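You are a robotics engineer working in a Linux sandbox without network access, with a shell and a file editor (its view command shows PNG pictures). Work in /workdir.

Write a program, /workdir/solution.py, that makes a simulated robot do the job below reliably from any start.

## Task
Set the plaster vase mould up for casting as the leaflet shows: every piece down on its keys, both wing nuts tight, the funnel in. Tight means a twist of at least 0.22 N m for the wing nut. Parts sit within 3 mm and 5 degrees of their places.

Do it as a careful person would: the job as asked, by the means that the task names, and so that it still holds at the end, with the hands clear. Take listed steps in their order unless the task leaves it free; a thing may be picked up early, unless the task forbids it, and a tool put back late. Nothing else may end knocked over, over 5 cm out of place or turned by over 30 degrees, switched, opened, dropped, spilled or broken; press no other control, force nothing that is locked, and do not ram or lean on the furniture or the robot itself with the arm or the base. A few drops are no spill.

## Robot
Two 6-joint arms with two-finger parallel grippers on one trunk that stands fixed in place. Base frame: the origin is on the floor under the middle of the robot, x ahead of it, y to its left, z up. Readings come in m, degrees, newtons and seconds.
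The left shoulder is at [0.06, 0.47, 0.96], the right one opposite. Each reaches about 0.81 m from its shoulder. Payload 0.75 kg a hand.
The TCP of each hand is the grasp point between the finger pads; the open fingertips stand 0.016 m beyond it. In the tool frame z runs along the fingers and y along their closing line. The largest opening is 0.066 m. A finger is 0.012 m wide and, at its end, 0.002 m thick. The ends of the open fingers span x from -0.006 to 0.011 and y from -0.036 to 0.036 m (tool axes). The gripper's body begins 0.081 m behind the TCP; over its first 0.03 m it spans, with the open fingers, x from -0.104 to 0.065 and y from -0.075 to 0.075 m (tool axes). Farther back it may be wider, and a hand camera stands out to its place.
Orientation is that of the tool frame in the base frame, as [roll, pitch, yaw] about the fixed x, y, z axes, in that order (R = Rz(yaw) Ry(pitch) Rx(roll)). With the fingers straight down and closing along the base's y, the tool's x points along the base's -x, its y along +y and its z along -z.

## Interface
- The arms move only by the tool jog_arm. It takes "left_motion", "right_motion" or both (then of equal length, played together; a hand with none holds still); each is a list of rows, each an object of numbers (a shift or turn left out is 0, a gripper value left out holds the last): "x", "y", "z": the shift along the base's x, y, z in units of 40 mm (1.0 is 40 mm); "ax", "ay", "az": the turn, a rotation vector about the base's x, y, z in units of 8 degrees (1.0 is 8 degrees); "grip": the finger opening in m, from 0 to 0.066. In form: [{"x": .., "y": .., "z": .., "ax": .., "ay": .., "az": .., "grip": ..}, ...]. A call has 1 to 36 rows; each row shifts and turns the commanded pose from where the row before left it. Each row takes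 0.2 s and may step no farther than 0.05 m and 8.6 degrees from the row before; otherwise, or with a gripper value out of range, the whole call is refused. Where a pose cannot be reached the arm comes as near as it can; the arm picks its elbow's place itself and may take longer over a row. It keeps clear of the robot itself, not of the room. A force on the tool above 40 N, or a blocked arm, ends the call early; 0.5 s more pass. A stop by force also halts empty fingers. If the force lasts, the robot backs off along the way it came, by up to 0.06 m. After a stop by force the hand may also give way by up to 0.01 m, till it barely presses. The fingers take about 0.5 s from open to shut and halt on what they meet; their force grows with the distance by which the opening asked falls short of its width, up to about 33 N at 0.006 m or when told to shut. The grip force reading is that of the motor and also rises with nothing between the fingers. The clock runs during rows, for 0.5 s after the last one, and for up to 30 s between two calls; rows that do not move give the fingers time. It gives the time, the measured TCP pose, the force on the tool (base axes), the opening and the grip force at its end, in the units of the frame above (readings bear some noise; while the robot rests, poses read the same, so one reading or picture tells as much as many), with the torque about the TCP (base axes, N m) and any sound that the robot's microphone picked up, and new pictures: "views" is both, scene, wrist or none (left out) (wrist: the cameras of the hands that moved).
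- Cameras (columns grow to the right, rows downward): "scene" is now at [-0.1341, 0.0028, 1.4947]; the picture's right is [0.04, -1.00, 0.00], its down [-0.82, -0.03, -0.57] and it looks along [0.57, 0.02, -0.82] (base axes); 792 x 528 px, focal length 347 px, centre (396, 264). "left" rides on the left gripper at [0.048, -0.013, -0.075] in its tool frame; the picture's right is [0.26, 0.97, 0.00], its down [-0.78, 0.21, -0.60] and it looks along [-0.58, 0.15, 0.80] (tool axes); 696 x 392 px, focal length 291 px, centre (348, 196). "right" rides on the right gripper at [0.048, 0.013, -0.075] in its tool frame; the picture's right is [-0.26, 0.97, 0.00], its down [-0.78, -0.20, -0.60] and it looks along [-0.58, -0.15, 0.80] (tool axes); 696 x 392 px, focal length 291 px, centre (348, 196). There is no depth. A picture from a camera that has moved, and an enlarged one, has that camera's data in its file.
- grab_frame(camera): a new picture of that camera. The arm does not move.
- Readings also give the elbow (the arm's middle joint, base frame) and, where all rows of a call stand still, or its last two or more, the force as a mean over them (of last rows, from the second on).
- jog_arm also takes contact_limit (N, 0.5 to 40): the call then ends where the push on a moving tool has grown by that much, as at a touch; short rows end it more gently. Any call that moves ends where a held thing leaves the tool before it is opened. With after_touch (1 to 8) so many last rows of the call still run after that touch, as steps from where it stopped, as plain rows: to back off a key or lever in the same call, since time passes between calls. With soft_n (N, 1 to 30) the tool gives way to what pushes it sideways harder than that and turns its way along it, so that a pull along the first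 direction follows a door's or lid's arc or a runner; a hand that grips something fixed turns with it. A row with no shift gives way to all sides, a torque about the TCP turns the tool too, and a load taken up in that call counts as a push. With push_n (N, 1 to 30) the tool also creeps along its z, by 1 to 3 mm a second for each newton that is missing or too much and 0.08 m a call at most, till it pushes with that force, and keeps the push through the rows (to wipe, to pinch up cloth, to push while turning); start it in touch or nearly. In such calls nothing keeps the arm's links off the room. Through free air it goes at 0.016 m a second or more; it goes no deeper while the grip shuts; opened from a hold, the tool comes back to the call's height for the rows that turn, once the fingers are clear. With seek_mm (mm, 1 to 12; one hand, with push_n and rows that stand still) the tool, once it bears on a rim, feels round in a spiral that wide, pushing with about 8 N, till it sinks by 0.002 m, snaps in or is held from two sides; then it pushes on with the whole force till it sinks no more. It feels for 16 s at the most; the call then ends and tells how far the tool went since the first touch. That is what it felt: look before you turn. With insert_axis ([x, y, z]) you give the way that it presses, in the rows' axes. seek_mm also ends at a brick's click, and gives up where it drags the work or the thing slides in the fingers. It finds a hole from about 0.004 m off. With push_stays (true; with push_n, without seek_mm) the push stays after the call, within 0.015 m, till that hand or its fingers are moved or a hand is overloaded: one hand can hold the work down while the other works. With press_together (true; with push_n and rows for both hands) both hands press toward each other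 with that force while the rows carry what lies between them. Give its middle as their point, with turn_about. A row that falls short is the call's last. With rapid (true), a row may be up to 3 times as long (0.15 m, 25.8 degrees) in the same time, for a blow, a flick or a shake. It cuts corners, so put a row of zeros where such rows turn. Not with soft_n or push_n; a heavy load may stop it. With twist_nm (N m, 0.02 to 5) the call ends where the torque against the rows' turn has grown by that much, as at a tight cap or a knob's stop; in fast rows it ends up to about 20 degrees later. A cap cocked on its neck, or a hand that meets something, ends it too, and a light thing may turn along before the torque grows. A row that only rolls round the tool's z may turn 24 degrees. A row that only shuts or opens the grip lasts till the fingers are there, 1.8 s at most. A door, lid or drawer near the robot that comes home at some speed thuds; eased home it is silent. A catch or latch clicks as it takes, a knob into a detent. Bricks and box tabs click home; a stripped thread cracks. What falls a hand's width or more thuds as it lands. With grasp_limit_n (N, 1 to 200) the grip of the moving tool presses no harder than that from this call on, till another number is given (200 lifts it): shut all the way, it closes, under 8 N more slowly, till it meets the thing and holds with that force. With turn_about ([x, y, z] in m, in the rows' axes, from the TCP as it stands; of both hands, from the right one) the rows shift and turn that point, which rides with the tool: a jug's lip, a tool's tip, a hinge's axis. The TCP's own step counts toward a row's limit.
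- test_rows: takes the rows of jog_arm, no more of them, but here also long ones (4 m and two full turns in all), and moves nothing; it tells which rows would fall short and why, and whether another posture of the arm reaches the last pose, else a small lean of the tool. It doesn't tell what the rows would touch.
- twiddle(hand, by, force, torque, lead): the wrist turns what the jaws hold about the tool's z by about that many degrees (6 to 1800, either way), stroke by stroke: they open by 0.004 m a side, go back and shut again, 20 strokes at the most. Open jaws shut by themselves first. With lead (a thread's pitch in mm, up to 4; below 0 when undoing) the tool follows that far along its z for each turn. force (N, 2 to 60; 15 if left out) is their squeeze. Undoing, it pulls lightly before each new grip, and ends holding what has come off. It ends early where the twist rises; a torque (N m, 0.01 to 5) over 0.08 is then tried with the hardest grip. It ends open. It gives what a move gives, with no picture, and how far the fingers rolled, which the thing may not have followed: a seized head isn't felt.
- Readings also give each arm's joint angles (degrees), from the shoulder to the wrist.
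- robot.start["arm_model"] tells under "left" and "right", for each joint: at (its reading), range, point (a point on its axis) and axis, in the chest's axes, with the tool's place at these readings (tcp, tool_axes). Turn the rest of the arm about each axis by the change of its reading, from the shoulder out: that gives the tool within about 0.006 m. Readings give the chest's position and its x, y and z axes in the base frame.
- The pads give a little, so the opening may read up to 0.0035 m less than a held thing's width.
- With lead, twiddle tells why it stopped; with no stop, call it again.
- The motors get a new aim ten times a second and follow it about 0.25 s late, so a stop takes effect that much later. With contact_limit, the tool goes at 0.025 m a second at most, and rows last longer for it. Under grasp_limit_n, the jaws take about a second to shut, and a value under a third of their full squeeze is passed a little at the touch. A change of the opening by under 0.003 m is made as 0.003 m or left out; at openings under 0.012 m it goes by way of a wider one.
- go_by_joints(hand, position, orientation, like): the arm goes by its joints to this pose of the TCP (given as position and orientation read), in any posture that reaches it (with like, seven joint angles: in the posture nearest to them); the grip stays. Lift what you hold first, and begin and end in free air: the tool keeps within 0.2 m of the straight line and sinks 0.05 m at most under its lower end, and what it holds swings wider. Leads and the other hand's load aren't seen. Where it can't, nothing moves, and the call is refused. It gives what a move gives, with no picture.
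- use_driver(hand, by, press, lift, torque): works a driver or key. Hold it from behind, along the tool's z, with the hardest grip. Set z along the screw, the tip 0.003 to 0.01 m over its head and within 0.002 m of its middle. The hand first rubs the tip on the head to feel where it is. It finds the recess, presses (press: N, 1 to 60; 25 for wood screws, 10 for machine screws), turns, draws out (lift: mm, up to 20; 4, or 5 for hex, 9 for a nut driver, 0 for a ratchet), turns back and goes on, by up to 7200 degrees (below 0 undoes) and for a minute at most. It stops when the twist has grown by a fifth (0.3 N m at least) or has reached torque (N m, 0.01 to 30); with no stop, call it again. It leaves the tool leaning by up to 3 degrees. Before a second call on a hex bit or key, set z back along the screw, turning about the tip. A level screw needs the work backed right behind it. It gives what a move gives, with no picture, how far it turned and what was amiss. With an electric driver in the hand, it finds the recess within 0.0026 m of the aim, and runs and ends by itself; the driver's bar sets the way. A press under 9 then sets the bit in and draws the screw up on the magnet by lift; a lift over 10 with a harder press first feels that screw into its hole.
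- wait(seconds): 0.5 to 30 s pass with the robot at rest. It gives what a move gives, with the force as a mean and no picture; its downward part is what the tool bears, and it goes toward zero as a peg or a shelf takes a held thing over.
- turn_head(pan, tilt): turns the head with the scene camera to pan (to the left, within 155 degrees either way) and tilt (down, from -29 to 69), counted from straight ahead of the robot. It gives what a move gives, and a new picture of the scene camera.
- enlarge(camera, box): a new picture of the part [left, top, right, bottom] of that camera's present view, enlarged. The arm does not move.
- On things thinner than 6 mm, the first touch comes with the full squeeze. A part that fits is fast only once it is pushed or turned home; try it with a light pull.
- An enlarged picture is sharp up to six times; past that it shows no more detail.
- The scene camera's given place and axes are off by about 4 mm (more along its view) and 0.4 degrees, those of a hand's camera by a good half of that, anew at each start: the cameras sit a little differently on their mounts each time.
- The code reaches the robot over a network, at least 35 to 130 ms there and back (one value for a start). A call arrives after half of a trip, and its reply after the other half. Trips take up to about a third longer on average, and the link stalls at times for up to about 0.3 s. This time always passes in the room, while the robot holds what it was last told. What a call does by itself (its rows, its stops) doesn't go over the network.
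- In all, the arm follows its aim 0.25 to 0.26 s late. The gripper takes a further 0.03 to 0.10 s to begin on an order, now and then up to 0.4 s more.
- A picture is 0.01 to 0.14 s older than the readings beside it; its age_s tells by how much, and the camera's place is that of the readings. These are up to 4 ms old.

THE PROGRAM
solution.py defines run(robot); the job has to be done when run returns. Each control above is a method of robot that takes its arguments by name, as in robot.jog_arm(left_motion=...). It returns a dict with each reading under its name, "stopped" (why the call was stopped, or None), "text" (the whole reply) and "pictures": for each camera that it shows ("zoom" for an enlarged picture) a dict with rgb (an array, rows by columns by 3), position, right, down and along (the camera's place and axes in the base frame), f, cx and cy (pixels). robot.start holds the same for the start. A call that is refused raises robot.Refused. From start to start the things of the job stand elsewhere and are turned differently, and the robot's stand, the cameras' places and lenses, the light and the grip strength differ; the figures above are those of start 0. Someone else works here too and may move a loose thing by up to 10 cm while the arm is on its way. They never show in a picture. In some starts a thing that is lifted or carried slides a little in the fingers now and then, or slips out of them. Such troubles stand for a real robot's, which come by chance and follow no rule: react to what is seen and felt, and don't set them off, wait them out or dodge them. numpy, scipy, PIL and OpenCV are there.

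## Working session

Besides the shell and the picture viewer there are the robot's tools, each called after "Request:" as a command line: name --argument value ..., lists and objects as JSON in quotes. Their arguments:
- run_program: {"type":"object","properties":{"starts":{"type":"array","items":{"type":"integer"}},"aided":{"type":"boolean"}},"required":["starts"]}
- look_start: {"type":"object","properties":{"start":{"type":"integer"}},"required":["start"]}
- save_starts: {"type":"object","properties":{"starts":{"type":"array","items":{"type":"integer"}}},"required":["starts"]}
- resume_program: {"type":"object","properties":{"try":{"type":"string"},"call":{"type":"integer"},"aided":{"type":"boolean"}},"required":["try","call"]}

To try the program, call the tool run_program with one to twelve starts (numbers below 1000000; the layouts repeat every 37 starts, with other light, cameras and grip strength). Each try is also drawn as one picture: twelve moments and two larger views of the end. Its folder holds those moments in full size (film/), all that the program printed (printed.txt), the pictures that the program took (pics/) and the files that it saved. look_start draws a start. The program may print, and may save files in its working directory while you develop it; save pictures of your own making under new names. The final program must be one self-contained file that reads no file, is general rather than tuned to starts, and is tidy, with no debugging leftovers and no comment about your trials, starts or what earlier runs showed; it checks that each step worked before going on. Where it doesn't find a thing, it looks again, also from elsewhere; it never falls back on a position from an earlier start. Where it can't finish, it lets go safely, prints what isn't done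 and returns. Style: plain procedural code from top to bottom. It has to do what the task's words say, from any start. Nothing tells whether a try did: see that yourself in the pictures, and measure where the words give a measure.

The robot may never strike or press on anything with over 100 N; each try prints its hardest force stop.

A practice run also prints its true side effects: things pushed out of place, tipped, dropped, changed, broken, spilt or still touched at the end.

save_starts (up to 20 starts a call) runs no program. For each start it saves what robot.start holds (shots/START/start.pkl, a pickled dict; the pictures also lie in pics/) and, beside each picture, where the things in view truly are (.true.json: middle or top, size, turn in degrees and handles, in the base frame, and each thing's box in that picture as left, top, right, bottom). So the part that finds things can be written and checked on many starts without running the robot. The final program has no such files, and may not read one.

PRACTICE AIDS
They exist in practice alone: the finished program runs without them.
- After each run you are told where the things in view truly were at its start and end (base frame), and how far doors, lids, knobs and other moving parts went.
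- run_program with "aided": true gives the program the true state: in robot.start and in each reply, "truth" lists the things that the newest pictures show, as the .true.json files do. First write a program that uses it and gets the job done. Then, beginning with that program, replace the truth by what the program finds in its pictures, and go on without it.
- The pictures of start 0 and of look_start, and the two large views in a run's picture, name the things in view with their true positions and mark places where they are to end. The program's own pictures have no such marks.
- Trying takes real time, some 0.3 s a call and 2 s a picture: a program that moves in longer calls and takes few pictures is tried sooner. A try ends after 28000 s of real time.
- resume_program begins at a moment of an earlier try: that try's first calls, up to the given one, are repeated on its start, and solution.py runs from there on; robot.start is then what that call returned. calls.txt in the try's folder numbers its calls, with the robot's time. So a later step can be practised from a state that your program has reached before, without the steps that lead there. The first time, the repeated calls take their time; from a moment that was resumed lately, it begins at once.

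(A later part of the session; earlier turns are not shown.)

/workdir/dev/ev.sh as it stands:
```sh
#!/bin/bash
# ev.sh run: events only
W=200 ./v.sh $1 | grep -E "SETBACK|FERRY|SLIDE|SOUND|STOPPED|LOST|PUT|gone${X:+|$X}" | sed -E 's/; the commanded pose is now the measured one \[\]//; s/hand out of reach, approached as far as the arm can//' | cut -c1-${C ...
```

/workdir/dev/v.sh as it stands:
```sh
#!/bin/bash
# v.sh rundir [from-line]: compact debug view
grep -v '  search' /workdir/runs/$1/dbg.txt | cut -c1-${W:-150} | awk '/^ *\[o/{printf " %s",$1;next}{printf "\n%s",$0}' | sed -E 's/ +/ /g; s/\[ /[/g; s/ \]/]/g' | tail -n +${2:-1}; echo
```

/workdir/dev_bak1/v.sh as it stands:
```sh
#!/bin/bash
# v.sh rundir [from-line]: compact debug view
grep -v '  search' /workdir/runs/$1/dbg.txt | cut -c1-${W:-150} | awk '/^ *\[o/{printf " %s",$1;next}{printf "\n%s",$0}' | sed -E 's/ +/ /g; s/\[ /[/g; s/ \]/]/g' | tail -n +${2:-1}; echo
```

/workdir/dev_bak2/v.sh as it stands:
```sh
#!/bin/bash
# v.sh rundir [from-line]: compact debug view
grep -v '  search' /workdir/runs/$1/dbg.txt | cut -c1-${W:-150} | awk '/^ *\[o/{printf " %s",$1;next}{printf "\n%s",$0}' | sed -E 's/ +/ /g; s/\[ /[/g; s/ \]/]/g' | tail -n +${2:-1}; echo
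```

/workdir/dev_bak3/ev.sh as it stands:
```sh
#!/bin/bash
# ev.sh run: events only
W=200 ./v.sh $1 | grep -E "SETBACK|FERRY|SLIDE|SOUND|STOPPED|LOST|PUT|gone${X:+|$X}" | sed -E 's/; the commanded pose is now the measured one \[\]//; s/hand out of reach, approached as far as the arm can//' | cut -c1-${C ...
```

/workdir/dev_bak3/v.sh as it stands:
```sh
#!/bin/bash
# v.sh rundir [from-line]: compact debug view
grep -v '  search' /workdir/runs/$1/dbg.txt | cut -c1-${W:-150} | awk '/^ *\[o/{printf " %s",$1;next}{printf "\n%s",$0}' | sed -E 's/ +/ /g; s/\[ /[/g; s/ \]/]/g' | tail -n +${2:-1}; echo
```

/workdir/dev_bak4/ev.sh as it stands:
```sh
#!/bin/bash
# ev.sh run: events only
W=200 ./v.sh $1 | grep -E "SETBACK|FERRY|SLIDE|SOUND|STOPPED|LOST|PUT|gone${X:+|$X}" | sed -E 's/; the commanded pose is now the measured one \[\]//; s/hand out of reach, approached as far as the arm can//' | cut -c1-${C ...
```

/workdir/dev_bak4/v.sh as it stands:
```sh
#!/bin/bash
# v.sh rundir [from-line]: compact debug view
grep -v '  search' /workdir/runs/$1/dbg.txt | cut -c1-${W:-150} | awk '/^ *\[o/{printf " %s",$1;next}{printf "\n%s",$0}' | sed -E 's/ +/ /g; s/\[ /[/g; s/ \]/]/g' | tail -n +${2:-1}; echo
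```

Request:
run_program --starts '[37,38,39,40,41,42,43,44,45,46,47,48]' --aided true

```text
start 37: the program ran to its end; ended at 1366 s after 753 calls; force stops 0; side effects: none; picture: runs/023_start37/film.png
truly, at the start (base frame, m): mould clamp base middle [0.53, 0.08, 0.834], turned -90.0 degrees; white mould foot middle [0.39, 0.28, 0.772], turned -90.0 degrees; blue mould half middle [0.49, 0.26, 0.781], turned -90.0 degrees; blue mould half middle [0.59, 0.36, 0.781], turned 0.0 degrees; pink mould half middle [0.59, 0.26, 0.781], turned 90.0 degrees; pink mould half middle [0.49, 0.36, 0.781], turned 0.0 degrees; yellow mould top middle [0.377, -0.235, 0.768], turned -159.0 degrees; wooden clamp bar middle [0.336, 0.045, 0.766], turned -101.0 degrees; green slip funnel middle [0.578, -0.129, 0.786], turned -4.0 degrees; wing nut middle [0.598, -0.072, 0.77], turned 29.0 degrees; wing nut middle [0.337, -0.111, 0.77], turned -37.0 degrees; mould ware board middle [0.49, 0.08, 0.763], turned -90.0 degrees
truly, at the end (base frame, m): mould clamp base middle [0.404, 0.031, 0.834], turned -91.0 degrees; white mould foot middle [0.404, 0.03, 0.786], turned -91.0 degrees; blue mould half middle [0.403, 0.002, 0.813], turned -91.0 degrees; blue mould half middle [0.405, 0.059, 0.813], turned 89.0 degrees; pink mould half middle [0.404, 0.003, 0.849], turned -91.0 degrees; pink mould half middle [0.405, 0.059, 0.849], turned 89.0 degrees; yellow mould top middle [0.405, 0.031, 0.872], turned -91.0 degrees; wooden clamp bar middle [0.404, 0.031, 0.886], turned -91.0 degrees; green slip funnel middle [0.405, 0.031, 0.894], turned 3.0 degrees; wing nut middle [0.405, 0.107, 0.902], turned 0.0 degrees; wing nut middle [0.403, -0.045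, 0.902], turned 53.0 degrees
The mould is set up.
setbacks 1 rounds 18 t 1365.3

start 38: the program ran to its end; ended at 3035 s after 1868 calls; force stops 0; side effects: none; picture: runs/023_start38/film.png
truly, at the start (base frame, m): mould clamp base middle [0.526, 0.091, 0.834], turned -90.0 degrees; white mould foot middle [0.342, 0.229, 0.772], turned -64.0 degrees; blue mould half middle [0.485, 0.27, 0.781], turned -90.0 degrees; blue mould half middle [0.584, 0.371, 0.781], turned 0.0 degrees; pink mould half middle [0.585, 0.271, 0.781], turned 90.0 degrees; pink mould half middle [0.484, 0.37, 0.781], turned 0.0 degrees; yellow mould top middle [0.585, -0.206, 0.768], turned -3.0 degrees; wooden clamp bar middle [0.334, 0.017, 0.766], turned -98.0 degrees; green slip funnel middle [0.597, -0.062, 0.786], turned -77.0 degrees; wing nut middle [0.427, -0.095, 0.77], turned 151.0 degrees; wing nut middle [0.473, -0.211, 0.77], turned -8.0 degrees; mould ware board middle [0.486, 0.09, 0.763], turned -90.0 degrees
truly, at the end (base frame, m): mould clamp base middle [0.398, 0.037, 0.834], turned -95.0 degrees; white mould foot middle [0.399, 0.037, 0.786], turned -95.0 degrees; blue mould half middle [0.397, 0.009, 0.813], turned -95.0 degrees; blue mould half middle [0.402, 0.065, 0.813], turned 84.0 degrees; pink mould half middle [0.398, 0.01, 0.849], turned -95.0 degrees; pink mould half middle [0.403, 0.066, 0.849], turned 84.0 degrees; yellow mould top middle [0.401, 0.037, 0.872], turned 85.0 degrees; wooden clamp bar middle [0.399, 0.036, 0.886], turned -95.0 degrees; green slip funnel middle [0.4, 0.036, 0.904], turned -33.0 degrees; wing nut middle [0.405, 0.113, 0.902], turned 80.0 degrees; wing nut middle [0.391, -0.038, 0.902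], turned 36.0 degrees
Not done: funnel.
setbacks 0 rounds 50 t 3034.4

start 39: the program ran to its end; ended at 1403 s after 788 calls; force stops 0; side effects: none; picture: runs/023_start39/film.png
truly, at the start (base frame, m): mould clamp base middle [0.53, 0.08, 0.834], turned -90.0 degrees; white mould foot middle [0.367, 0.248, 0.772], turned 87.0 degrees; blue mould half middle [0.49, 0.26, 0.781], turned -90.0 degrees; blue mould half middle [0.59, 0.36, 0.781], turned 0.0 degrees; pink mould half middle [0.59, 0.26, 0.781], turned 90.0 degrees; pink mould half middle [0.49, 0.36, 0.781], turned 0.0 degrees; yellow mould top middle [0.636, -0.18, 0.768], turned -178.0 degrees; wooden clamp bar middle [0.39, 0.08, 0.766], turned -90.0 degrees; green slip funnel middle [0.432, -0.143, 0.786], turned 59.0 degrees; wing nut middle [0.541, -0.215, 0.77], turned 87.0 degrees; wing nut middle [0.441, -0.209, 0.77], turned -148.0 degrees; mould ware board middle [0.49, 0.08, 0.763], turned -90.0 degrees
truly, at the end (base frame, m): mould clamp base middle [0.371, 0.009, 0.834], turned -99.0 degrees; white mould foot middle [0.371, 0.008, 0.786], turned 82.0 degrees; blue mould half middle [0.368, -0.02, 0.813], turned -99.0 degrees; blue mould half middle [0.376, 0.036, 0.813], turned 81.0 degrees; pink mould half middle [0.368, -0.02, 0.849], turned -99.0 degrees; pink mould half middle [0.376, 0.036, 0.849], turned 81.0 degrees; yellow mould top middle [0.373, 0.008, 0.872], turned -98.0 degrees; wooden clamp bar middle [0.372, 0.008, 0.886], turned -99.0 degrees; green slip funnel middle [0.372, 0.007, 0.894], turned 38.0 degrees; wing nut middle [0.359, -0.067, 0.902], turned 39.0 degrees; wing nut middle [0.382, 0.084, 0.902], turned 148.0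 degrees
The mould is set up.
setbacks 1 rounds 19 t 1402.7

start 40: the program ran to its end; ended at 1407 s after 771 calls; force stops 0; side effects: none; picture: runs/023_start40/film.png
truly, at the start (base frame, m): mould clamp base middle [0.469, -0.032, 0.834], turned -15.0 degrees; white mould foot middle [0.324, 0.138, 0.772], turned -90.0 degrees; blue mould half middle [0.424, 0.118, 0.781], turned -90.0 degrees; blue mould half middle [0.523, 0.219, 0.781], turned 0.0 degrees; pink mould half middle [0.524, 0.119, 0.781], turned 90.0 degrees; pink mould half middle [0.423, 0.218, 0.781], turned 0.0 degrees; yellow mould top middle [0.521, -0.359, 0.768], turned 134.0 degrees; wooden clamp bar middle [0.325, -0.062, 0.766], turned -90.0 degrees; green slip funnel middle [0.339, -0.393, 0.786], turned -174.0 degrees; wing nut middle [0.28, -0.357, 0.77], turned -107.0 degrees; wing nut middle [0.414, -0.359, 0.77], turned -105.0 degrees; mould ware board middle [0.425, -0.062, 0.763], turned -90.0 degrees; mould leaflet middle [0.737, -0.022, 0.883], turned -90.0 degrees
truly, at the end (base frame, m): mould clamp base middle [0.376, 0.025, 0.834], turned 46.0 degrees; white mould foot middle [0.377, 0.025, 0.786], turned -134.0 degrees; blue mould half middle [0.397, 0.045, 0.813], turned 46.0 degrees; blue mould half middle [0.358, 0.004, 0.813], turned -134.0 degrees; pink mould half middle [0.357, 0.005, 0.849], turned -134.0 degrees; pink mould half middle [0.397, 0.046, 0.849], turned 46.0 degrees; yellow mould top middle [0.377, 0.026, 0.872], turned -134.0 degrees; wooden clamp bar middle [0.376, 0.026, 0.886], turned -134.0 degrees; green slip funnel middle [0.377, 0.026, 0.894], turned -149.0 degrees; wing nut middle [0.429, 0.08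, 0.902], turned 53.0 degrees; wing nut middle [0.324, -0.03, 0.902], turned -98.0 degrees
The mould is set up.
setbacks 0 rounds 17 t 1406.1

start 41: the program ran to its end; ended at 1357 s after 786 calls; force stops 0; side effects: none; picture: runs/023_start41/film.png
truly, at the start (base frame, m): mould clamp base middle [0.53, 0.08, 0.834], turned -90.0 degrees; white mould foot middle [0.39, 0.28, 0.772], turned -90.0 degrees; blue mould half middle [0.49, 0.26, 0.781], turned -90.0 degrees; blue mould half middle [0.59, 0.36, 0.781], turned 0.0 degrees; pink mould half middle [0.59, 0.26, 0.781], turned 90.0 degrees; pink mould half middle [0.49, 0.36, 0.781], turned 0.0 degrees; yellow mould top middle [0.59, -0.12, 0.768], turned -90.0 degrees; wooden clamp bar middle [0.39, 0.08, 0.766], turned -90.0 degrees; green slip funnel middle [0.32, 0.044, 0.776], turned 51.0 degrees; wing nut middle [0.379, -0.166, 0.77], turned -27.0 degrees; wing nut middle [0.444, -0.227, 0.77], turned -22.0 degrees; mould ware board middle [0.49, 0.08, 0.763], turned -90.0 degrees
truly, at the end (base frame, m): mould clamp base middle [0.428, 0.024, 0.834], turned -89.0 degrees; white mould foot middle [0.428, 0.024, 0.786], turned -89.0 degrees; blue mould half middle [0.429, -0.004, 0.813], turned -89.0 degrees; blue mould half middle [0.427, 0.052, 0.813], turned 91.0 degrees; pink mould half middle [0.428, -0.004, 0.849], turned -89.0 degrees; pink mould half middle [0.427, 0.053, 0.849], turned 90.0 degrees; yellow mould top middle [0.428, 0.024, 0.872], turned -89.0 degrees; wooden clamp bar middle [0.427, 0.024, 0.886], turned -89.0 degrees; green slip funnel middle [0.427, 0.024, 0.894], turned 60.0 degrees; wing nut middle [0.426, 0.1, 0.902], turned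 0.0 degrees; wing nut middle [0.429, -0.052, 0.902], turned 89.0 degrees
The mould is set up.
setbacks 1 rounds 17 t 1356.3

start 42: the program ran to its end; ended at 1231 s after 677 calls; force stops 0; side effects: none; picture: runs/023_start42/film.png
truly, at the start (base frame, m): mould clamp base middle [0.434, 0.064, 0.834], turned -90.0 degrees; white mould foot middle [0.307, 0.374, 0.772], turned 85.0 degrees; blue mould half middle [0.428, 0.26, 0.781], turned -90.0 degrees; blue mould half middle [0.528, 0.36, 0.781], turned 0.0 degrees; pink mould half middle [0.528, 0.26, 0.781], turned 90.0 degrees; pink mould half middle [0.428, 0.36, 0.781], turned 0.0 degrees; yellow mould top middle [0.441, -0.217, 0.768], turned 172.0 degrees; wooden clamp bar middle [0.298, 0.107, 0.766], turned -95.0 degrees; green slip funnel middle [0.426, -0.087, 0.786], turned 31.0 degrees; wing nut middle [0.523, -0.074, 0.77], turned 145.0 degrees; wing nut middle [0.337, -0.057, 0.77], turned 149.0 degrees; mould ware board middle [0.428, 0.08, 0.763], turned -90.0 degrees; mould leaflet middle [0.721, 0.099, 0.883], turned -88.0 degrees
truly, at the end (base frame, m): mould clamp base middle [0.401, 0.118, 0.834], turned -97.0 degrees; white mould foot middle [0.401, 0.118, 0.786], turned 82.0 degrees; blue mould half middle [0.397, 0.09, 0.813], turned -98.0 degrees; blue mould half middle [0.404, 0.146, 0.813], turned 83.0 degrees; pink mould half middle [0.397, 0.091, 0.849], turned -97.0 degrees; pink mould half middle [0.404, 0.147, 0.849], turned 82.0 degrees; yellow mould top middle [0.401, 0.119, 0.872], turned -98.0 degrees; wooden clamp bar middle [0.401, 0.118, 0.886], turned -98.0 degrees; green slip funnel middle [0.401, 0.118, 0.894], turned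 25.0 degrees; wing nut middle [0.391, 0.043, 0.902], turned -175.0 degrees; wing nut middle [0.41, 0.194, 0.902], turned 160.0 degrees
The mould is set up.
setbacks 1 rounds 16 t 1230.9

start 43: the program ran to its end; ended at 1410 s after 771 calls; force stops 0; side effects: none; picture: runs/023_start43/film.png
truly, at the start (base frame, m): mould clamp base middle [0.515, 0.108, 0.834], turned -90.0 degrees; white mould foot middle [0.335, 0.276, 0.772], turned -62.0 degrees; blue mould half middle [0.477, 0.288, 0.781], turned -90.0 degrees; blue mould half middle [0.577, 0.388, 0.781], turned 0.0 degrees; pink mould half middle [0.577, 0.288, 0.781], turned 90.0 degrees; pink mould half middle [0.477, 0.389, 0.781], turned 0.0 degrees; yellow mould top middle [0.558, -0.194, 0.768], turned 12.0 degrees; wooden clamp bar middle [0.422, -0.097, 0.766], turned 87.0 degrees; green slip funnel middle [0.317, -0.085, 0.786], turned 75.0 degrees; wing nut middle [0.343, -0.199, 0.77], turned -158.0 degrees; wing nut middle [0.372, 0.017, 0.77], turned 108.0 degrees; mould ware board middle [0.475, 0.109, 0.763], turned -90.0 degrees
truly, at the end (base frame, m): mould clamp base middle [0.471, 0.143, 0.834], turned -121.0 degrees; white mould foot middle [0.471, 0.143, 0.786], turned -120.0 degrees; blue mould half middle [0.456, 0.119, 0.813], turned -121.0 degrees; blue mould half middle [0.484, 0.167, 0.813], turned 59.0 degrees; pink mould half middle [0.456, 0.12, 0.849], turned -121.0 degrees; pink mould half middle [0.484, 0.168, 0.849], turned 59.0 degrees; yellow mould top middle [0.469, 0.144, 0.872], turned 60.0 degrees; wooden clamp bar middle [0.47, 0.144, 0.886], turned 59.0 degrees; green slip funnel middle [0.469, 0.144, 0.894], turned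 77.0 degrees; wing nut middle [0.432, 0.078, 0.902], turned -83.0 degrees; wing nut middle [0.509, 0.209, 0.902], turned 119.0 degrees
The mould is set up.
setbacks 4 rounds 20 t 1409.7

start 44: the program ran to its end; ended at 1322 s after 740 calls; force stops 0; side effects: none; picture: runs/023_start44/film.png
truly, at the start (base frame, m): mould clamp base middle [0.475, -0.056, 0.834], turned -90.0 degrees; white mould foot middle [0.328, 0.191, 0.772], turned 89.0 degrees; blue mould half middle [0.434, 0.123, 0.781], turned -90.0 degrees; blue mould half middle [0.534, 0.224, 0.781], turned 0.0 degrees; pink mould half middle [0.534, 0.124, 0.781], turned 90.0 degrees; pink mould half middle [0.434, 0.223, 0.781], turned 0.0 degrees; yellow mould top middle [0.56, -0.336, 0.768], turned 86.0 degrees; wooden clamp bar middle [0.335, -0.033, 0.766], turned 121.0 degrees; green slip funnel middle [0.446, -0.316, 0.786], turned -14.0 degrees; wing nut middle [0.572, -0.162, 0.77], turned 129.0 degrees; wing nut middle [0.569, -0.091, 0.77], turned -157.0 degrees; mould ware board middle [0.435, -0.057, 0.763], turned -90.0 degrees
truly, at the end (base frame, m): mould clamp base middle [0.369, -0.015, 0.834], turned -87.0 degrees; white mould foot middle [0.369, -0.015, 0.786], turned 93.0 degrees; blue mould half middle [0.371, -0.043, 0.813], turned -87.0 degrees; blue mould half middle [0.368, 0.013, 0.813], turned 93.0 degrees; pink mould half middle [0.371, -0.043, 0.849], turned -87.0 degrees; pink mould half middle [0.368, 0.013, 0.849], turned 93.0 degrees; yellow mould top middle [0.37, -0.015, 0.872], turned 93.0 degrees; wooden clamp bar middle [0.37, -0.015, 0.886], turned 93.0 degrees; green slip funnel middle [0.37, -0.015, 0.894],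 turned 51.0 degrees; wing nut middle [0.372, -0.091, 0.902], turned 71.0 degrees; wing nut middle [0.365, 0.061, 0.902], turned -110.0 degrees
The mould is set up.
setbacks 0 rounds 17 t 1321.1

start 45: the program ran to its end; ended at 1052 s after 478 calls; force stops 0; side effects: none; picture: runs/023_start45/film.png
truly, at the start (base frame, m): mould clamp base middle [0.478, 0.008, 0.834], turned 96.0 degrees; white mould foot middle [0.358, 0.321, 0.772], turned 158.0 degrees; blue mould half middle [0.485, 0.201, 0.781], turned -91.0 degrees; blue mould half middle [0.587, 0.299, 0.781], turned -1.0 degrees; pink mould half middle [0.585, 0.199, 0.781], turned 89.0 degrees; pink mould half middle [0.487, 0.301, 0.781], turned -1.0 degrees; yellow mould top middle [0.576, -0.181, 0.768], turned -91.0 degrees; wooden clamp bar middle [0.357, 0.104, 0.766], turned -95.0 degrees; green slip funnel middle [0.411, -0.147, 0.786], turned 34.0 degrees; wing nut middle [0.322, -0.236, 0.77], turned 120.0 degrees; wing nut middle [0.495, -0.251, 0.77], turned -13.0 degrees; mould ware board middle [0.48, 0.021, 0.763], turned -91.0 degrees
truly, at the end (base frame, m): mould clamp base middle [0.404, -0.004, 0.834], turned 95.0 degrees; white mould foot middle [0.405, -0.005, 0.786], turned 95.0 degrees; blue mould half middle [0.512, 0.133, 0.788], turned 2.0 degrees; blue mould half middle [0.587, 0.299, 0.781], turned -1.0 degrees; pink mould half middle [0.385, 0.204, 0.781], turned -1.0 degrees; pink mould half middle [0.487, 0.301, 0.781], turned -1.0 degrees; yellow mould top middle [0.576, -0.181, 0.768], turned -91.0 degrees; wooden clamp bar middle [0.529, 0.379, 0.766], turned -1.0 degrees; green slip funnel middle [0.411, -0.147, 0.786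], turned 34.0 degrees; wing nut middle [0.322, -0.236, 0.77], turned 120.0 degrees; wing nut middle [0.495, -0.251, 0.77], turned -13.0 degrees
Not done: blue1, blue2, pink1, pink2, top, bar, nut1, nut2, funnel.
setbacks 14 rounds 18 t 1052.0

start 46: the program ran to its end; ended at 1609 s after 841 calls; force stops 0; side effects: none; picture: runs/023_start46/film.png
truly, at the start (base frame, m): mould clamp base middle [0.48, -0.07, 0.834], turned -90.0 degrees; white mould foot middle [0.322, 0.141, 0.772], turned 101.0 degrees; blue mould half middle [0.44, 0.11, 0.781], turned -90.0 degrees; blue mould half middle [0.54, 0.21, 0.781], turned 0.0 degrees; pink mould half middle [0.54, 0.11, 0.781], turned 90.0 degrees; pink mould half middle [0.44, 0.21, 0.781], turned 0.0 degrees; yellow mould top middle [0.342, -0.393, 0.768], turned -171.0 degrees; wooden clamp bar middle [0.328, -0.058, 0.766], turned -56.0 degrees; green slip funnel middle [0.453, -0.394, 0.786], turned -163.0 degrees; wing nut middle [0.296, -0.321, 0.77], turned -41.0 degrees; wing nut middle [0.385, -0.213, 0.77], turned -164.0 degrees; mould ware board middle [0.44, -0.07, 0.763], turned -90.0 degrees
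truly, at the end (base frame, m): mould clamp base middle [0.356, -0.031, 0.834], turned -84.0 degrees; white mould foot middle [0.356, -0.031, 0.786], turned -84.0 degrees; blue mould half middle [0.36, -0.059, 0.813], turned -84.0 degrees; blue mould half middle [0.354, -0.003, 0.813], turned 97.0 degrees; pink mould half middle [0.355, -0.003, 0.849], turned 96.0 degrees; pink mould half middle [0.361, -0.058, 0.849], turned -85.0 degrees; yellow mould top middle [0.358, -0.03, 0.872], turned -84.0 degrees; wooden clamp bar middle [0.357, -0.031, 0.886], turned -84.0 degrees; green slip funnel middle [0.357, -0.03, 0.894], turned -96.0 degrees; wing nut middle [0.363, -0.106, 0.902], turned 100.0 degrees; wing nut middle [0.348, 0.045, 0.902], turned -119.0 degrees
The mould is set up.
setbacks 3 rounds 21 t 1608.2

start 47: the program ran to its end; ended at 1441 s after 798 calls; force stops 0; side effects: none; picture: runs/023_start47/film.png
truly, at the start (base frame, m): mould clamp base middle [0.471, 0.04, 0.834], turned -90.0 degrees; white mould foot middle [0.286, 0.264, 0.772], turned 78.0 degrees; blue mould half middle [0.429, 0.219, 0.781], turned -90.0 degrees; blue mould half middle [0.529, 0.32, 0.781], turned 0.0 degrees; pink mould half middle [0.529, 0.22, 0.781], turned 90.0 degrees; pink mould half middle [0.429, 0.319, 0.781], turned 0.0 degrees; yellow mould top middle [0.521, -0.258, 0.768], turned -103.0 degrees; wooden clamp bar middle [0.358, 0.055, 0.766], turned 89.0 degrees; green slip funnel middle [0.605, -0.228, 0.776], turned 18.0 degrees; wing nut middle [0.291, 0.054, 0.77], turned 160.0 degrees; wing nut middle [0.289, -0.138, 0.77], turned 110.0 degrees; mould ware board middle [0.431, 0.039, 0.763], turned -90.0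 degrees; mould leaflet middle [0.715, 0.046, 0.883], turned -88.0 degrees
truly, at the end (base frame, m): mould clamp base middle [0.434, 0.018, 0.834], turned -94.0 degrees; white mould foot middle [0.434, 0.019, 0.786], turned 86.0 degrees; blue mould half middle [0.433, -0.009, 0.813], turned -95.0 degrees; blue mould half middle [0.437, 0.046, 0.813], turned 86.0 degrees; pink mould half middle [0.433, -0.009, 0.849], turned -94.0 degrees; pink mould half middle [0.437, 0.047, 0.849], turned 85.0 degrees; yellow mould top middle [0.435, 0.019, 0.872], turned -94.0 degrees; wooden clamp bar middle [0.434, 0.019, 0.886], turned -94.0 degrees; green slip funnel middle [0.435, 0.019, 0.894], turned 69.0 degrees; wing nut middle [0.44, 0.094, 0.902], turned 110.0 degrees; wing nut middle [0.428, -0.057, 0.902], turned 55.0 degrees
The mould is set up.
setbacks 2 rounds 19 t 1440.5

start 48: the program ran to its end; ended at 1387 s after 776 calls; force stops 0; side effects: none; picture: runs/023_start48/film.png
truly, at the start (base frame, m): mould clamp base middle [0.526, 0.096, 0.834], turned -90.0 degrees; white mould foot middle [0.389, 0.427, 0.772], turned -94.0 degrees; blue mould half middle [0.487, 0.276, 0.781], turned -90.0 degrees; blue mould half middle [0.588, 0.376, 0.781], turned 0.0 degrees; pink mould half middle [0.587, 0.276, 0.781], turned 90.0 degrees; pink mould half middle [0.488, 0.376, 0.781], turned 0.0 degrees; yellow mould top middle [0.349, -0.223, 0.768], turned -66.0 degrees; wooden clamp bar middle [0.386, 0.097, 0.766], turned -90.0 degrees; green slip funnel middle [0.467, -0.077, 0.786], turned 134.0 degrees; wing nut middle [0.538, -0.183, 0.77], turned -179.0 degrees; wing nut middle [0.466, -0.215, 0.77], turned 170.0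 degrees; mould ware board middle [0.486, 0.096, 0.763], turned -90.0 degrees
truly, at the end (base frame, m): mould clamp base middle [0.393, 0.094, 0.834], turned -95.0 degrees; white mould foot middle [0.393, 0.093, 0.786], turned -95.0 degrees; blue mould half middle [0.391, 0.065, 0.813], turned -95.0 degrees; blue mould half middle [0.396, 0.121, 0.813], turned 84.0 degrees; pink mould half middle [0.391, 0.066, 0.849], turned -95.0 degrees; pink mould half middle [0.396, 0.122, 0.849], turned 85.0 degrees; yellow mould top middle [0.394, 0.094, 0.872], turned -95.0 degrees; wooden clamp bar middle [0.393, 0.094, 0.886], turned -95.0 degrees; green slip funnel middle [0.394, 0.094, 0.894], turned 180.0 degrees; wing nut middle [0.4, 0.169, 0.902], turned -88.0 degrees; wing nut middle [0.386, 0.018, 0.902], turned -80.0 degrees
The mould is set up.
setbacks 0 rounds 18 t 1386.4
```

```bash
cd /workdir; cp -r dev dev_bak4; cd dev; for s in 37 38 39 40 41 42 43 44 45 46 47 48; do echo "== $s"; X="LINE|DRAW" C=110 ./ev.sh 023_start$s | head -14; done
```

```text
== 37
FERRY bar left 0.9 [0.443 0.451] 53.5
FERRY funnel right 1.0 [0.526 -0.209] 131.5
SLIDE [0.4 0.04] 90 (array([0.4 , 0.04]), 90) 187.7
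STOPPED 280.9 stopped in row 7 (left hand): the held thing left the tool
SETBACK 1 foot 280.9
LOST foot [0.3842 0.2898 0.7912] 0.0 280.9
== 38
FERRY bar right 0.0 [0.371 -0.166] 54.1
SLIDE [0.4 0.04] 91 (array([0.4 , 0.04]), 91) 127.7
LINE UP left [1.9 0.3] [0.6 -0.8] 1108.6
LINE UP left [1.8 0.4] [2.6 -0.7] 1141.1
== 39
DRAW
FERRY bar left 0.9 [0.448 0.439] 89.7
SLIDE [0.4 0.01] 90 (array([0.4 , 0.01]), 90) 165.0
 gone nut2 0.26
 gone base 0.47
SETBACK 1 nut2 989.1
 gone base 0.33
LINE UP left [1.8 -0.8] [-0.1 0.2] 1180.3
== 40
FERRY blue2 left 0.2 [0.327 0.257] 52.1
FERRY bar right 1.5 [0.388 -0.163] 126.3
SLIDE [0.39 0.02] -135 (array([0.39, 0.02]), -135) 181.2
 gone base 0.44
 gone base 0.59
== 41
DRAW
SETBACK 1 foot 66.7
FERRY bar left 0.9 [0.449 0.444] 77.0
SLIDE [0.43 0.02] 90 (array([0.43, 0.02]), 90) 154.0
== 42
SLIDE [0.41 0.12] 90 (array([0.41, 0.12]), 90) 51.6
SETBACK 1 pink2 364.4
 gone base 0.41
== 43
SLIDE [0.48 0.14] 60 (array([0.48, 0.14]), 60) 54.5
 gone base 0.46
SETBACK 1 bar 500.5
 gone bar 0.29
LINE UP left [-0.6 0.8] [0.6 0.8] 1085.2
SETBACK 2 nut2 1117.5
SETBACK 3 nut2 1117.5
SETBACK 4 funnel 1321.7
PUT BACK funnel 1321.7
== 44
FERRY bar right 0.0 [0.33 -0.238] 52.8
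FERRY pink1 left 0.5 [0.529 0.143] 128.7
SLIDE [0.37 -0.02] 90 (array([0.37, -0.02]), 90) 182.2
 gone nut2 0.69
 gone base 0.47
== 45
FERRY bar left 2.4 [0.526 0.384] 53.5
FERRY pink1 left 0.5 [0.382 0.207] 133.6
SLIDE [0.4 0.] 96 (array([0.4, 0.]), 96) 186.1
SETBACK 1 blue1 318.8
STOPPED 355.0 stopped in row 10 (left hand): the held thing left the tool
SETBACK 2 blue1 355.0
LOST blue1 [0.5281 0.1482 0.8773] 0.0 355.0
 gone blue1 0.31
SETBACK 3 blue1 417.3
SETBACK 4 blue1 470.3
SETBACK 5 blue1 523.4
SETBACK 6 blue1 577.0
SETBACK 7 blue1 630.5
SETBACK 8 blue1 683.7
== 46
FERRY bar right 0.1 [0.541 -0.301] 53.4
FERRY pink2 left 0.7 [0.357 0.278] 136.0
SETBACK 1 foot 148.9
FERRY pink2 left 0.8 [0.357 0.278] 159.7
STOPPED 209.5 stopped in row 7 (left hand): the held thing left the tool
SETBACK 2 foot 209.5
LOST pink2 [0.5537 0.1403 0.8251] 0.0 209.5
STOPPED 214.4 None ['left : row 11 (row 11: the arm is stretched; short by 0.013 m and 1.0 degrees)']
FERRY pink2 left 0.8 [0.357 0.278] 221.4
STOPPED 268.7 stopped in row 7 (left hand): the held thing left the tool
SETBACK 3 foot 268.7
LOST pink2 [0.5535 0.1491 0.7864] 0.0 268.7
FERRY pink2 left 0.8 [0.357 0.278] 280.3
SLIDE [0.35 -0.03] 90 (array([0.35, -0.03]), 90) 355.0
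== 47
FERRY bar right 1.6 [0.348 -0.2] 53.0
SLIDE [0.43 0.02] 91 (array([0.43, 0.02]), 91) 134.4
STOPPED 507.4 stopped in row 6 (left hand): the held thing left the tool
SETBACK 1 pink2 507.4
LOST pink2 [0.4218 0.3217 0.7889] 0.0 507.4
SETBACK 2 bar 630.3
 gone base 0.45
== 48
FERRY bar left 2.3 [0.541 0.464] 53.1
FERRY nut2 right 0.0 [0.361 -0.056] 128.9
SLIDE [0.39 0.1] 90 (array([0.39, 0.1]), 90) 187.7
 gone base 0.65
LINE UP left [1.5 0.5] [-0.9 -0.1] 1147.2
```

```bash
cd /workdir/dev; W=170 ./v.sh 023_start45 | awk '/SEAT blue1/{p=1} p' | head -64 | cut -c1-190; cat o.py
```

```text
SEAT blue1 left 0.5 308.8
 thing [-9.8 -14.4 0.1] [-0. 0. 2.8] blue1:0.19/230 foot:0.83/307 pink1:0.91/109 base:0.88/413 board:0.95/578 [o023]
 sight 0.18 [-4.2 -0.4 -2.5] [2.6 -2.8 -3.5] off [-0. 0.3 0.1] [0.2 -0.2 -0.1] L
SETBACK 1 blue1 318.8
 firm [o024]
CALL 151 ['blue1'] missing [] 329.6
SEAT blue1 left 1.2 329.6
 thing [0.9 -0.8 -0.2] [-0.1 -0. -0.4] blue1:0.95/230 foot:0.84/152 base:0.92/215 board:0.90/538 [o025]
 sight 0.91 [-4.1 -0.7 -3.1] [2.7 -2.9 -2.8] off [0.4 0. -0.] [0.2 -0.1 -0.] L
 thing [0.5 -0.4 -0.3] [-0.1 0. -0.2] blue1:1.00/229 foot:0.58/158 base:0.92/205 board:0.92/534 [o026]
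 sight 0.95 [-3.9 -0.9 -3.6] [2.7 -2.8 -3.1] off [0.3 -0.2 -0.5] [-0. 0.1 -0.3] 
 settle 1.8 [1.5 -0.6 0.9] [-0.3 -0.4 0.1]
 reach blue1 short -1.3 [-0. 1.1 -1.3]
 grip blue1 width 0.0554 32.5
STOPPED 355.0 stopped in row 10 (left hand): the held thing left the tool; the commanded pose is now the measured one []
SETBACK 2 blue1 355.0
LOST blue1 [0.5281 0.1482 0.8773] 0.0 355.0
 gone blue1 0.31
 firm [o027] [o028]
 sight 0.86 [0.1 1. 1.1] [2.4 -2.8 -2.8] off [-0.5 -0.6 -0.] [0.1 0.1 0.1] [o029]
 sight 0.91 [-2.1 -0.3 -1.2] [2.6 -2.7 -2.2] off [-0.5 -0.5 -0.9] [0. 0.1 0.1] [o030]
 sight 0.82 [-1.8 -4.1 -0.7] [1.2 -3.4 -2.2] off [-0.3 -1.2 -0.7] [0.1 0.2 0.2] [o031]
 sight 0.94 [-0.4 1. 0.5] [2.4 -2.9 -2.6] off [-0.2 0.5 0.] [0.1 0.1 0.1] [o032]
 sight 0.85 [0.7 1.8 -0.6] [-1.2 -1.5 -4.2] off [1.7 1.2 -0.3] [-0.4 -0.8 -0.6] [o033]
 sight 0.85 [0.3 3.3 0.4] [-1.5 -1.1 -4.4] off [2. 1.4 0.8] [-0.6 -0.5 -0.6] [o034]
 sight 0.82 [0.2 5. -0.6] [-0.9 -1.7 -4.5] off [2. 3.4 -0.3] [-0.4 -0.8 -0.7] [o035]
 sight 0.89 [2. 2.2 0.] [-1.3 -1.4 -4.2] off [3.3 1. 0.4] [-0.5 -0.7 -0.5] 
CALL 190 ['blue1'] missing ['blue1'] 417.3
 TRUTH blue [0.512, 0.133, 0.788] [0.76, 0.816] 2.0 belief off [72. 170. -0.]
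SETBACK 3 blue1 417.3
 firm [o036] [o037]
 sight 0.86 [0.2 1.1 0.9] [2.4 -2.8 -2.7] off [-0.4 -0.5 -0.1] [0.1 0.1 0.1] [o038]
 sight 0.9 [-2.1 -0.1 -1.2] [2.6 -2.7 -2.1] off [-0.5 -0.3 -0.9] [0. 0.1 0.1] [o039]
 sight 0.81 [-1.8 -3.7 -0.8] [1.2 -3.4 -2.3] off [-0.3 -0.9 -0.8] [0.1 0.2 0.2] [o040]
 sight 0.94 [-0.1 1. 0.4] [2.3 -2.8 -2.6] off [0.1 0.5 -0.1] [0. 0.2 0.1] [o041]
 sight 0.85 [0.9 2.2 -0.3] [-1.3 -1.4 -4.2] off [1.9 1.5 0.] [-0.5 -0.8 -0.6] [o042]
 sight 0.85 [0.3 3.3 0.2] [-1.5 -1.1 -4.4] off [2. 1.4 0.6] [-0.6 -0.5 -0.6] [o043]
 sight 0.82 [0.3 4.7 -0.7] [-1. -1.7 -4.4] off [2. 3.1 -0.3] [-0.5 -0.8 -0.7] [o044]
 sight 0.9 [2.2 2.1 0.1] [-1.2 -1.4 -4.2] off [3.6 0.9 0.4] [-0.4 -0.7 -0.5] 
CALL 214 ['blue1'] missing ['blue1'] 470.3
 TRUTH blue [0.512, 0.133, 0.788] [0.76, 0.816] 2.0 belief off [72. 170. -0.]
SETBACK 4 blue1 470.3
 firm [o045] [o046]
 sight 0.85 [0.2 1.3 1.] [2.3 -2.8 -2.7] off [-0.5 -0.3 -0.1] [0.1 0.1 0.1] [o047]
 sight 0.9 [-2. -0.1 -1.1] [2.6 -2.7 -2.2] off [-0.4 -0.3 -0.9] [0. 0.1 0.1] [o048]
 sight 0.84 [-1.8 -3.7 -0.9] [1.2 -3.4 -2.3] off [-0.3 -0.8 -0.9] [0.1 0.2 0.2] [o049]
 sight 0.94 [-0.1 0.9 0.5] [2.3 -2.9 -2.6] off [0.1 0.4 0.] [0.1 0.1 0.1] [o050]
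 sight 0.85 [0.7 2.2 -0.4] [-1.3 -1.4 -4.2] off [1.7 1.6 -0.1] [-0.5 -0.8 -0.6] [o051]
 sight 0.85 [0.5 3.2 0.5] [-1.5 -1.1 -4.4] off [2.2 1.2 0.8] [-0.6 -0.5 -0.6] [o052]
 sight 0.82 [0.1 4.7 -0.9] [-1. -1.7 -4.5] off [1.8 3.1 -0.5] [-0.5 -0.8 -0.7] [o053]
 sight 0.9 [2.1 2. 0.] [-1.2 -1.4 -4.2] off [3.5 0.8 0.4] [-0.5 -0.7 -0.5] 
CALL 238 ['blue1'] missing ['blue1'] 523.4
 TRUTH blue [0.512, 0.133, 0.788] [0.76, 0.816] 2.0 belief off [72. 170. -0.]
SETBACK 5 blue1 523.4
 firm [o054] [o055]
 sight 0.85 [0.1 1.4 1.1] [2.4 -2.8 -2.7] off [-0.5 -0.2 0.] [0.1 0.1 0.1] [o056]
 sight 0.9 [-2.1 0.1 -1.2] [2.6 -2.7 -2.1] off [-0.5 -0. -0.9] [0. 0.1 0.1] [o057]
 sight 0.83 [-1.6 -3.8 -0.8] [1.2 -3.4 -2.2] off [-0.1 -0.9 -0.8] [0.1 0.2 0.2] [o058]
 sight 0.95 [-0.1 1.1 0.4] [2.3 -2.8 -2.6] off [0.1 0.6 -0.1] [0. 0.1 0.1] [o059]
 sight 0.85 [0.7 1.9 -0.6] [-1.3 -1.4 -4.2] off [1.7 1.3 -0.3] [-0.5 -0.8 -0.6] [o060]
 sight 0.85 [0. 3.2 0.3] [-1.5 -1.2 -4.4] off [1.7 1.2 0.7] [-0.6 -0.6 -0.6] [o061]
 sight 0.82 [0.1 4.6 -0.7] [-1. -1.7 -4.4] off [1.9 3. -0.3] [-0.4 -0.8 -0.7] [o062]
 sight 0.9 [2.1 2. 0.1] [-1.2 -1.3 -4.2] off [3.5 0.8 0.4] [-0.5 -0.7 -0.5] 
CALL 262 ['blue1'] missing ['blue1'] 577.0
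"""o.py run n n n ...: stacks overlay pictures into /tmp/a.png (S = scale)"""
import sys,glob,os
from PIL import Image
ims=[Image.open(glob.glob(f'/workdir/runs/{sys.argv[1]}/o{int(k):03d}_*.jpg')[0]) for k in sys.argv[2:]]
W=1500; x=y=h=0; pos=[]
for i in ims:
    if x+i.width>W: x=0; y+=h; h=0
    pos.append((x,y)); x+=i.width; h=max(h,i.height)
out=Image.new('RGB',(max(p[0]+i.width for p,i in zip(pos,ims)),y+h))
for p,i in zip(pos,ims): out.paste(i,p)
s=float(os.environ.get('S',1)); out.resize((int(out.width*s),int(out.height*s)),Image.LANCZOS).save('/tmp/a.png')
```

```bash
cd /workdir/dev; python3 o.py 023_start45 26 27 29 28; grep -n "left" ../runs/023_start45/calls.txt | sed -n '1,0p'; awk -F'[ :]' '$1>=158 && $1<=168' ../runs/023_start45/calls.txt | cut -c1-200; grep -E "^(34[0-9]|35[0-9])\." ../runs/023_start45/moves.txt | cut -c1-200
```

```text
158 344.7 s grab_frame
159 347.4 s jog_arm
160 348.9 s jog_arm
161 350.3 s jog_arm
162 352.3 s jog_arm
163 355.0 s jog_arm
164 356.6 s jog_arm
165 363.5 s jog_arm
166 364.4 s go_by_joints
167 364.5 s enlarge
168 364.6 s enlarge
341.0 l 1 n37 want [ 24.46  69.17 -66.    12.93  -6.4  -73.  ] miss [-0.1  -0.47  0.38  0.17 -0.32 -0.08] bias [ 0.  -0.9 -0.5  0.   0.1  0. ] d 272.0 mm [-0.5 -0.2 -2.8]
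343.1 l 1 n3 want [-0.13 -0.03  0.16  0.59 -0.45 -0.56] miss [-0.03 -0.04 -0.49  0.05  0.36  0.03] bias [-0.1  -1.37 -0.12  0.17 -0.22 -0.08] d 1.1 mm [-1.1  0.5 -3. ]
344.6 l 1 n3 want [-0.03  1.    0.33  0.2  -1.44 -0.44] miss [-0.06  0.07 -0.26  0.   -0.15 -0.06] bias [-0.11 -1.39 -0.38  0.2  -0.02 -0.06] d 0.9 mm [-1.8  0.2 -0.7]
347.4 l 1 n8 want [-0.01  1.88  1.01  0.3  -3.3  -0.72] miss [-0.04  0.19 -0.06  0.04 -0.06  0.05] bias [-0.14 -1.36 -0.5   0.2  -0.09 -0.09] d 1.5 mm [-0.2 -0.3  1.5]
348.9 l 1 n3 want [-0.04  0.19 -0.06  0.04 -0.06  0.05] miss [ 0.15  0.15 -0.59 -0.23  0.56  0.29] bias [-0.17 -1.25 -0.54  0.22 -0.13 -0.06] d 0.8 mm [-0.   1.1 -1.3]
352.3 l 1 n6 want [-0.   -2.47 -1.26 -0.36  3.61  0.97] miss [ 0.04 -0.39 -0.09  0.02  0.08 -0.16] bias [-0.1  -1.18 -0.79  0.12  0.11  0.06] d 2.0 mm [-0.7  0.9 -4.3]
355.0 l 1 n28 want [ 22.7    4.24 -36.13  -4.54  25.09  38.62] miss [ 22.74   9.1  -27.51  -3.9   12.19  35.65] bias [-0.08 -1.44 -0.85  0.14  0.16 -0.04] d 10.0 mm [123.6 178.7 -53.1]
```

View /tmp/a.png

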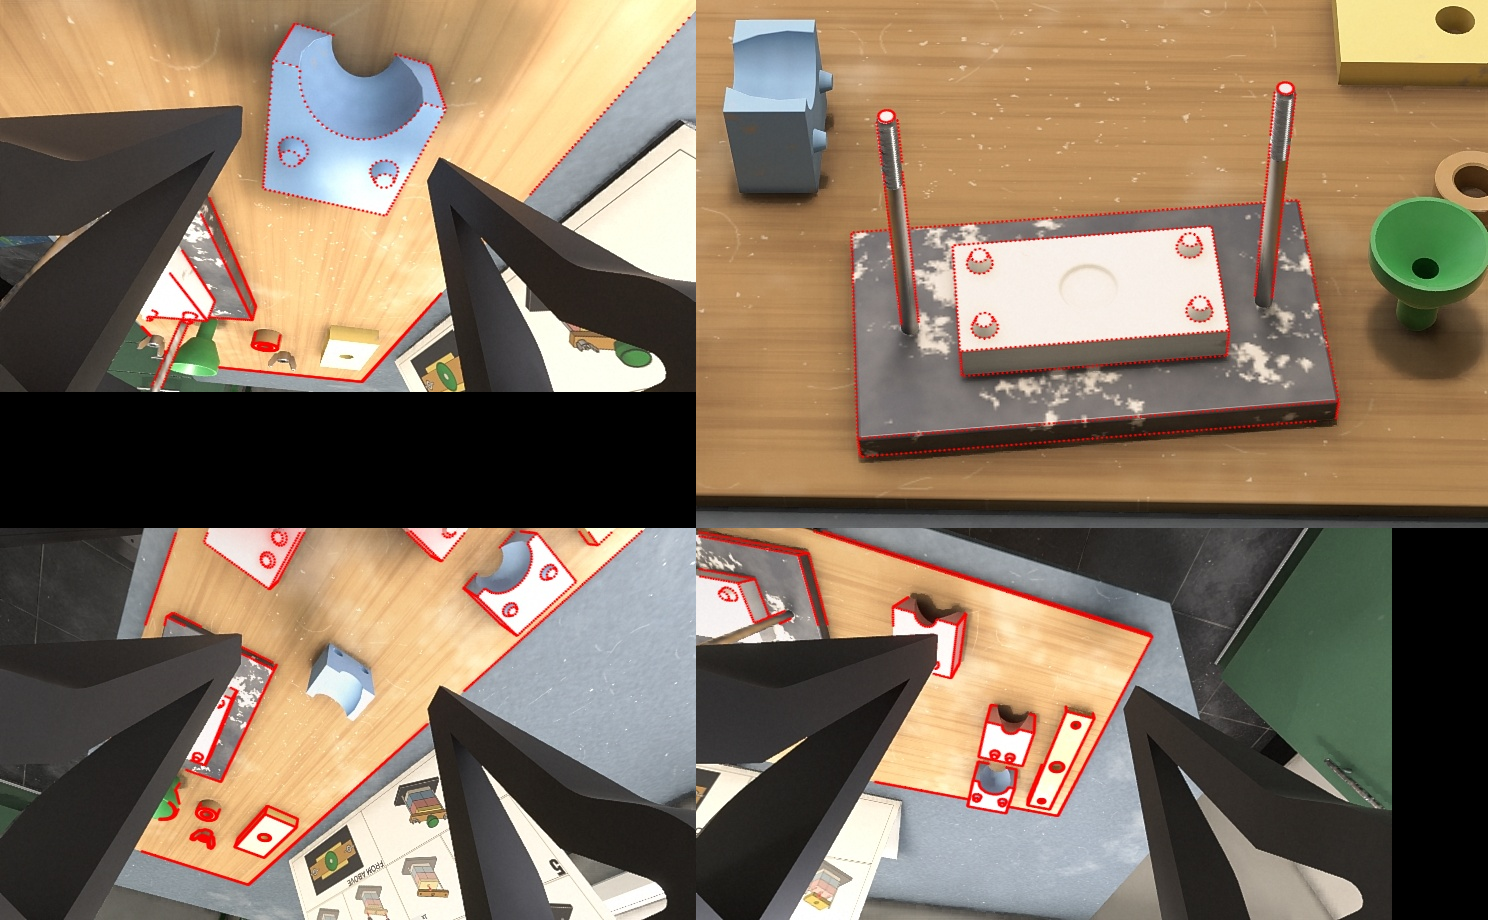

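```bash
cd /workdir/dev; W=170 ./v.sh 023_start38 | awk '/SEAT bar/{p=1} p' | grep -E "firm|CALL|LINE|SEAT|STROKE|lower over|grip bar|reach bar" | sed -E 's/\(\[.*//; s/ q6.*idle/ i/' | head -80 | cut -c1-130
```

```text
SEAT bar right 1.1 546.9
 reach bar short -1.0 [-0.3 -0.7 -1.]
 grip bar width 0.0354 25.1
 lower over -3.8 [0.1 -0.5 -4.] [0.2 0.3 0.1]
 lower over 0.1 [0.3 -0.2 -0.2] [0. 0.5 -0.]
 firm top:1.00[1.4 0.6]
CALL 322 ['nut1'] missing [] 602.2
SEAT nut1 right 7.8 602.2
 lower over 1.0 [1.1 0.6 0.9] [0.5 -0. 0.1]
 firm top:0.99[1.1 0.8] bar:0.96[-0. 0.3]
CALL 356 ['nut1'] missing [] 663.8
 STROKE h 7.2 seen 7.6 w 0.017 0.017 turn 179 i 0.05 M [-0.01] [
 STROKE h 6.6 seen 7.0 w 0.017 0.017 turn 179 i 0.04 M [0.01] [
 STROKE h 6.0 seen 6.4 w 0.017 0.017 turn 179 i 0.04 M [0.05] [
 STROKE h 5.4 seen 5.5 w 0.017 0.017 turn 179 i 0.04 M [-0.03] [
 STROKE h 4.8 seen 5.0 w 0.017 0.017 turn 179 i 0.04 M [0.02] [
 STROKE h 4.1 seen 4.7 w 0.017 0.017 turn 179 i 0.04 M [0.02] [
 STROKE h 3.5 seen 4.3 w 0.017 0.017 turn 179 i 0.05 M [0.01] [
 STROKE h 2.9 seen 4.1 w 0.017 0.017 turn 180 i 0.06 M [-0.03] [
 STROKE h 2.3 seen 3.0 w 0.017 0.017 turn 179 i 0.05 M [-0.01] [
 STROKE h 1.7 seen 3.0 w 0.017 0.017 turn 180 i 0.04 M [-0.03] [
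 STROKE h 1.0 seen 1.8 w 0.017 0.017 turn 66 i 0.04 M [-0.03] [
 firm top:0.97[0.7 0.3] bar:0.99[-0.7 -0.8]
CALL 450 ['nut2'] missing [] 858.4
SEAT nut2 right 0.0 858.4
 lower over -2.9 [-0.2 0.4 -3.2] [1. -0. 0.3]
 firm top:0.98[0.5 0.1] bar:0.98[-0.9 -0.9]
CALL 481 ['nut2'] missing [] 912.5
 STROKE h 7.3 seen 6.5 w 0.017 0.017 turn 180 i 0.05 M [-0.03] [
 STROKE h 6.6 seen 6.4 w 0.017 0.017 turn 180 i 0.02 M [0.05] [
 STROKE h 6.0 seen 5.9 w 0.017 0.017 turn 179 i 0.04 M [-0.02] [
 STROKE h 5.4 seen 5.4 w 0.017 0.017 turn 180 i 0.03 M [0.05] [
 STROKE h 4.7 seen 5.2 w 0.017 0.017 turn 179 i 0.05 M [-0.01] [
 STROKE h 4.1 seen 5.0 w 0.017 0.017 turn 180 i 0.04 M [0.02] [
 STROKE h 3.5 seen 4.6 w 0.017 0.017 turn 180 i 0.05 M [-0.02] [
 STROKE h 2.9 seen 3.8 w 0.017 0.017 turn 179 i 0.04 M [0.01] [
 STROKE h 2.3 seen 2.6 w 0.017 0.017 turn 179 i 0.05 M [0.03] [
 STROKE h 1.6 seen 3.3 w 0.017 0.017 turn 180 i 0.05 M [0.05] [
 firm top:0.99[1.3 0.1] bar:0.98[-0. -1.1]
CALL 572 ['nut2'] missing [] 1108.6
LINE UP left [1.9 0.3] [0.6 -0.8] 1108.6
 reach bar short -1.1 [0.3 0.2 -1.1]
 grip bar width 0.0354 24.8
 firm top:0.99[1.2 0.2] bar:0.98[2. -0.9]
CALL 591 ['nut2'] missing [] 1141.1
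LINE UP left [1.8 0.4] [2.6 -0.7] 1141.1
 reach bar short -0.7 [0.3 -0.1 -0.7]
 grip bar width 0.0354 24.6
 firm top:0.98[1.4 0.] bar:0.98[1.9 -1.]
CALL 611 ['nut2'] missing [] 1175.4
 STROKE h 1.0 seen 2.6 w 0.017 0.017 turn 180 i 0.06 M [-0.01 -0.01 0. -0.05 -0.02 0.01 0.03 -0.03 0.01 -0.01 -0.06 -0.02] [
 STROKE h 0.4 seen 1.3 w 0.017 0.017 turn 179 i 0.06 M [-0.03 -0. -0.04 -0.02 -0.03 -0.02 -0.02 0.03 -0.03 -0.02 0.02 -0.03] [
 STROKE h -0.3 seen 0.3 w 0.017 0.0173 turn 117 i 0.06 M [0.03 0.03 0.05 0.1 0.11 0.17 0.26 0.28 0.38] [
 firm top:0.99[2. -0.1] bar:0.96[0.5 -1.]
CALL 676 ['nut1'] missing [] 1263.6
 STROKE h 0.8 seen 0.3 w 0.017 0.0168 turn 179 i 0.04 M [-0.03 -0.01 0.06 0.06 0. 0.03 0.09 0.07 0.04 0.07 0.1 0.09] [
 STROKE h 0.2 seen 0.4 w 0.017 0.017 turn 141 i 0.04 M [0.09 0.13 0.13 0.16 0.11 0.09 0.21 0.19 0.2 0.27 0.25 0.3 0.35] [
 firm top:0.99[1.8 -0.1] bar:0.88[0. -1.]
CALL 728 ['funnel'] missing [] 1332.0
SEAT funnel right 2.4 1332.0
 lower over -2.9 [-0.3 -0.3 -3.3] [-0.6 0.6 0.]
 lower over 11.3 [-0.5 -0. 10.4] [-1.8 -0.2 -0.2]
 firm top:0.99[1.6 -0.] bar:0.97[-0.2 -0.9]
CALL 761 ['funnel'] missing [] 1387.9
SEAT funnel left 0.0 1387.9
 lower over -1.7 [0.7 -0.8 -2.1] [0.3 0.8 0.2]
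 lower over 11.0 [1.5 -1.8 10.2] [-0.8 -1.9 0.1]
 firm top:0.98[1.6 -0.] bar:0.97[-0.2 -0.9]
CALL 795 ['funnel'] missing [] 1441.1
SEAT funnel left 0.3 1441.1
 lower over -3.2 [0. -1.2 -3.3] [-0. 0.2 0.]
 lower over 12.3 [-0.5 0.3 10.] [4.2 2. -0.1]
 firm top:0.98[1.7 -0.] bar:0.97[-0.1 -0.9]
CALL 830 ['funnel'] missing [] 1494.8
SEAT funnel left 0.3 1494.8
 lower over -4.0 [-0.5 -0.4 -4.1] [0.1 0.2 -0.3]
 lower over 11.9 [-0.3 0.2 9.9] [3.6 1.6 -0.2]
 firm top:0.98[1.7 -0.] bar:0.97[-0.1 -0.9]
CALL 863 ['funnel'] missing [] 1545.5
SEAT funnel left 0.3 1545.5
```

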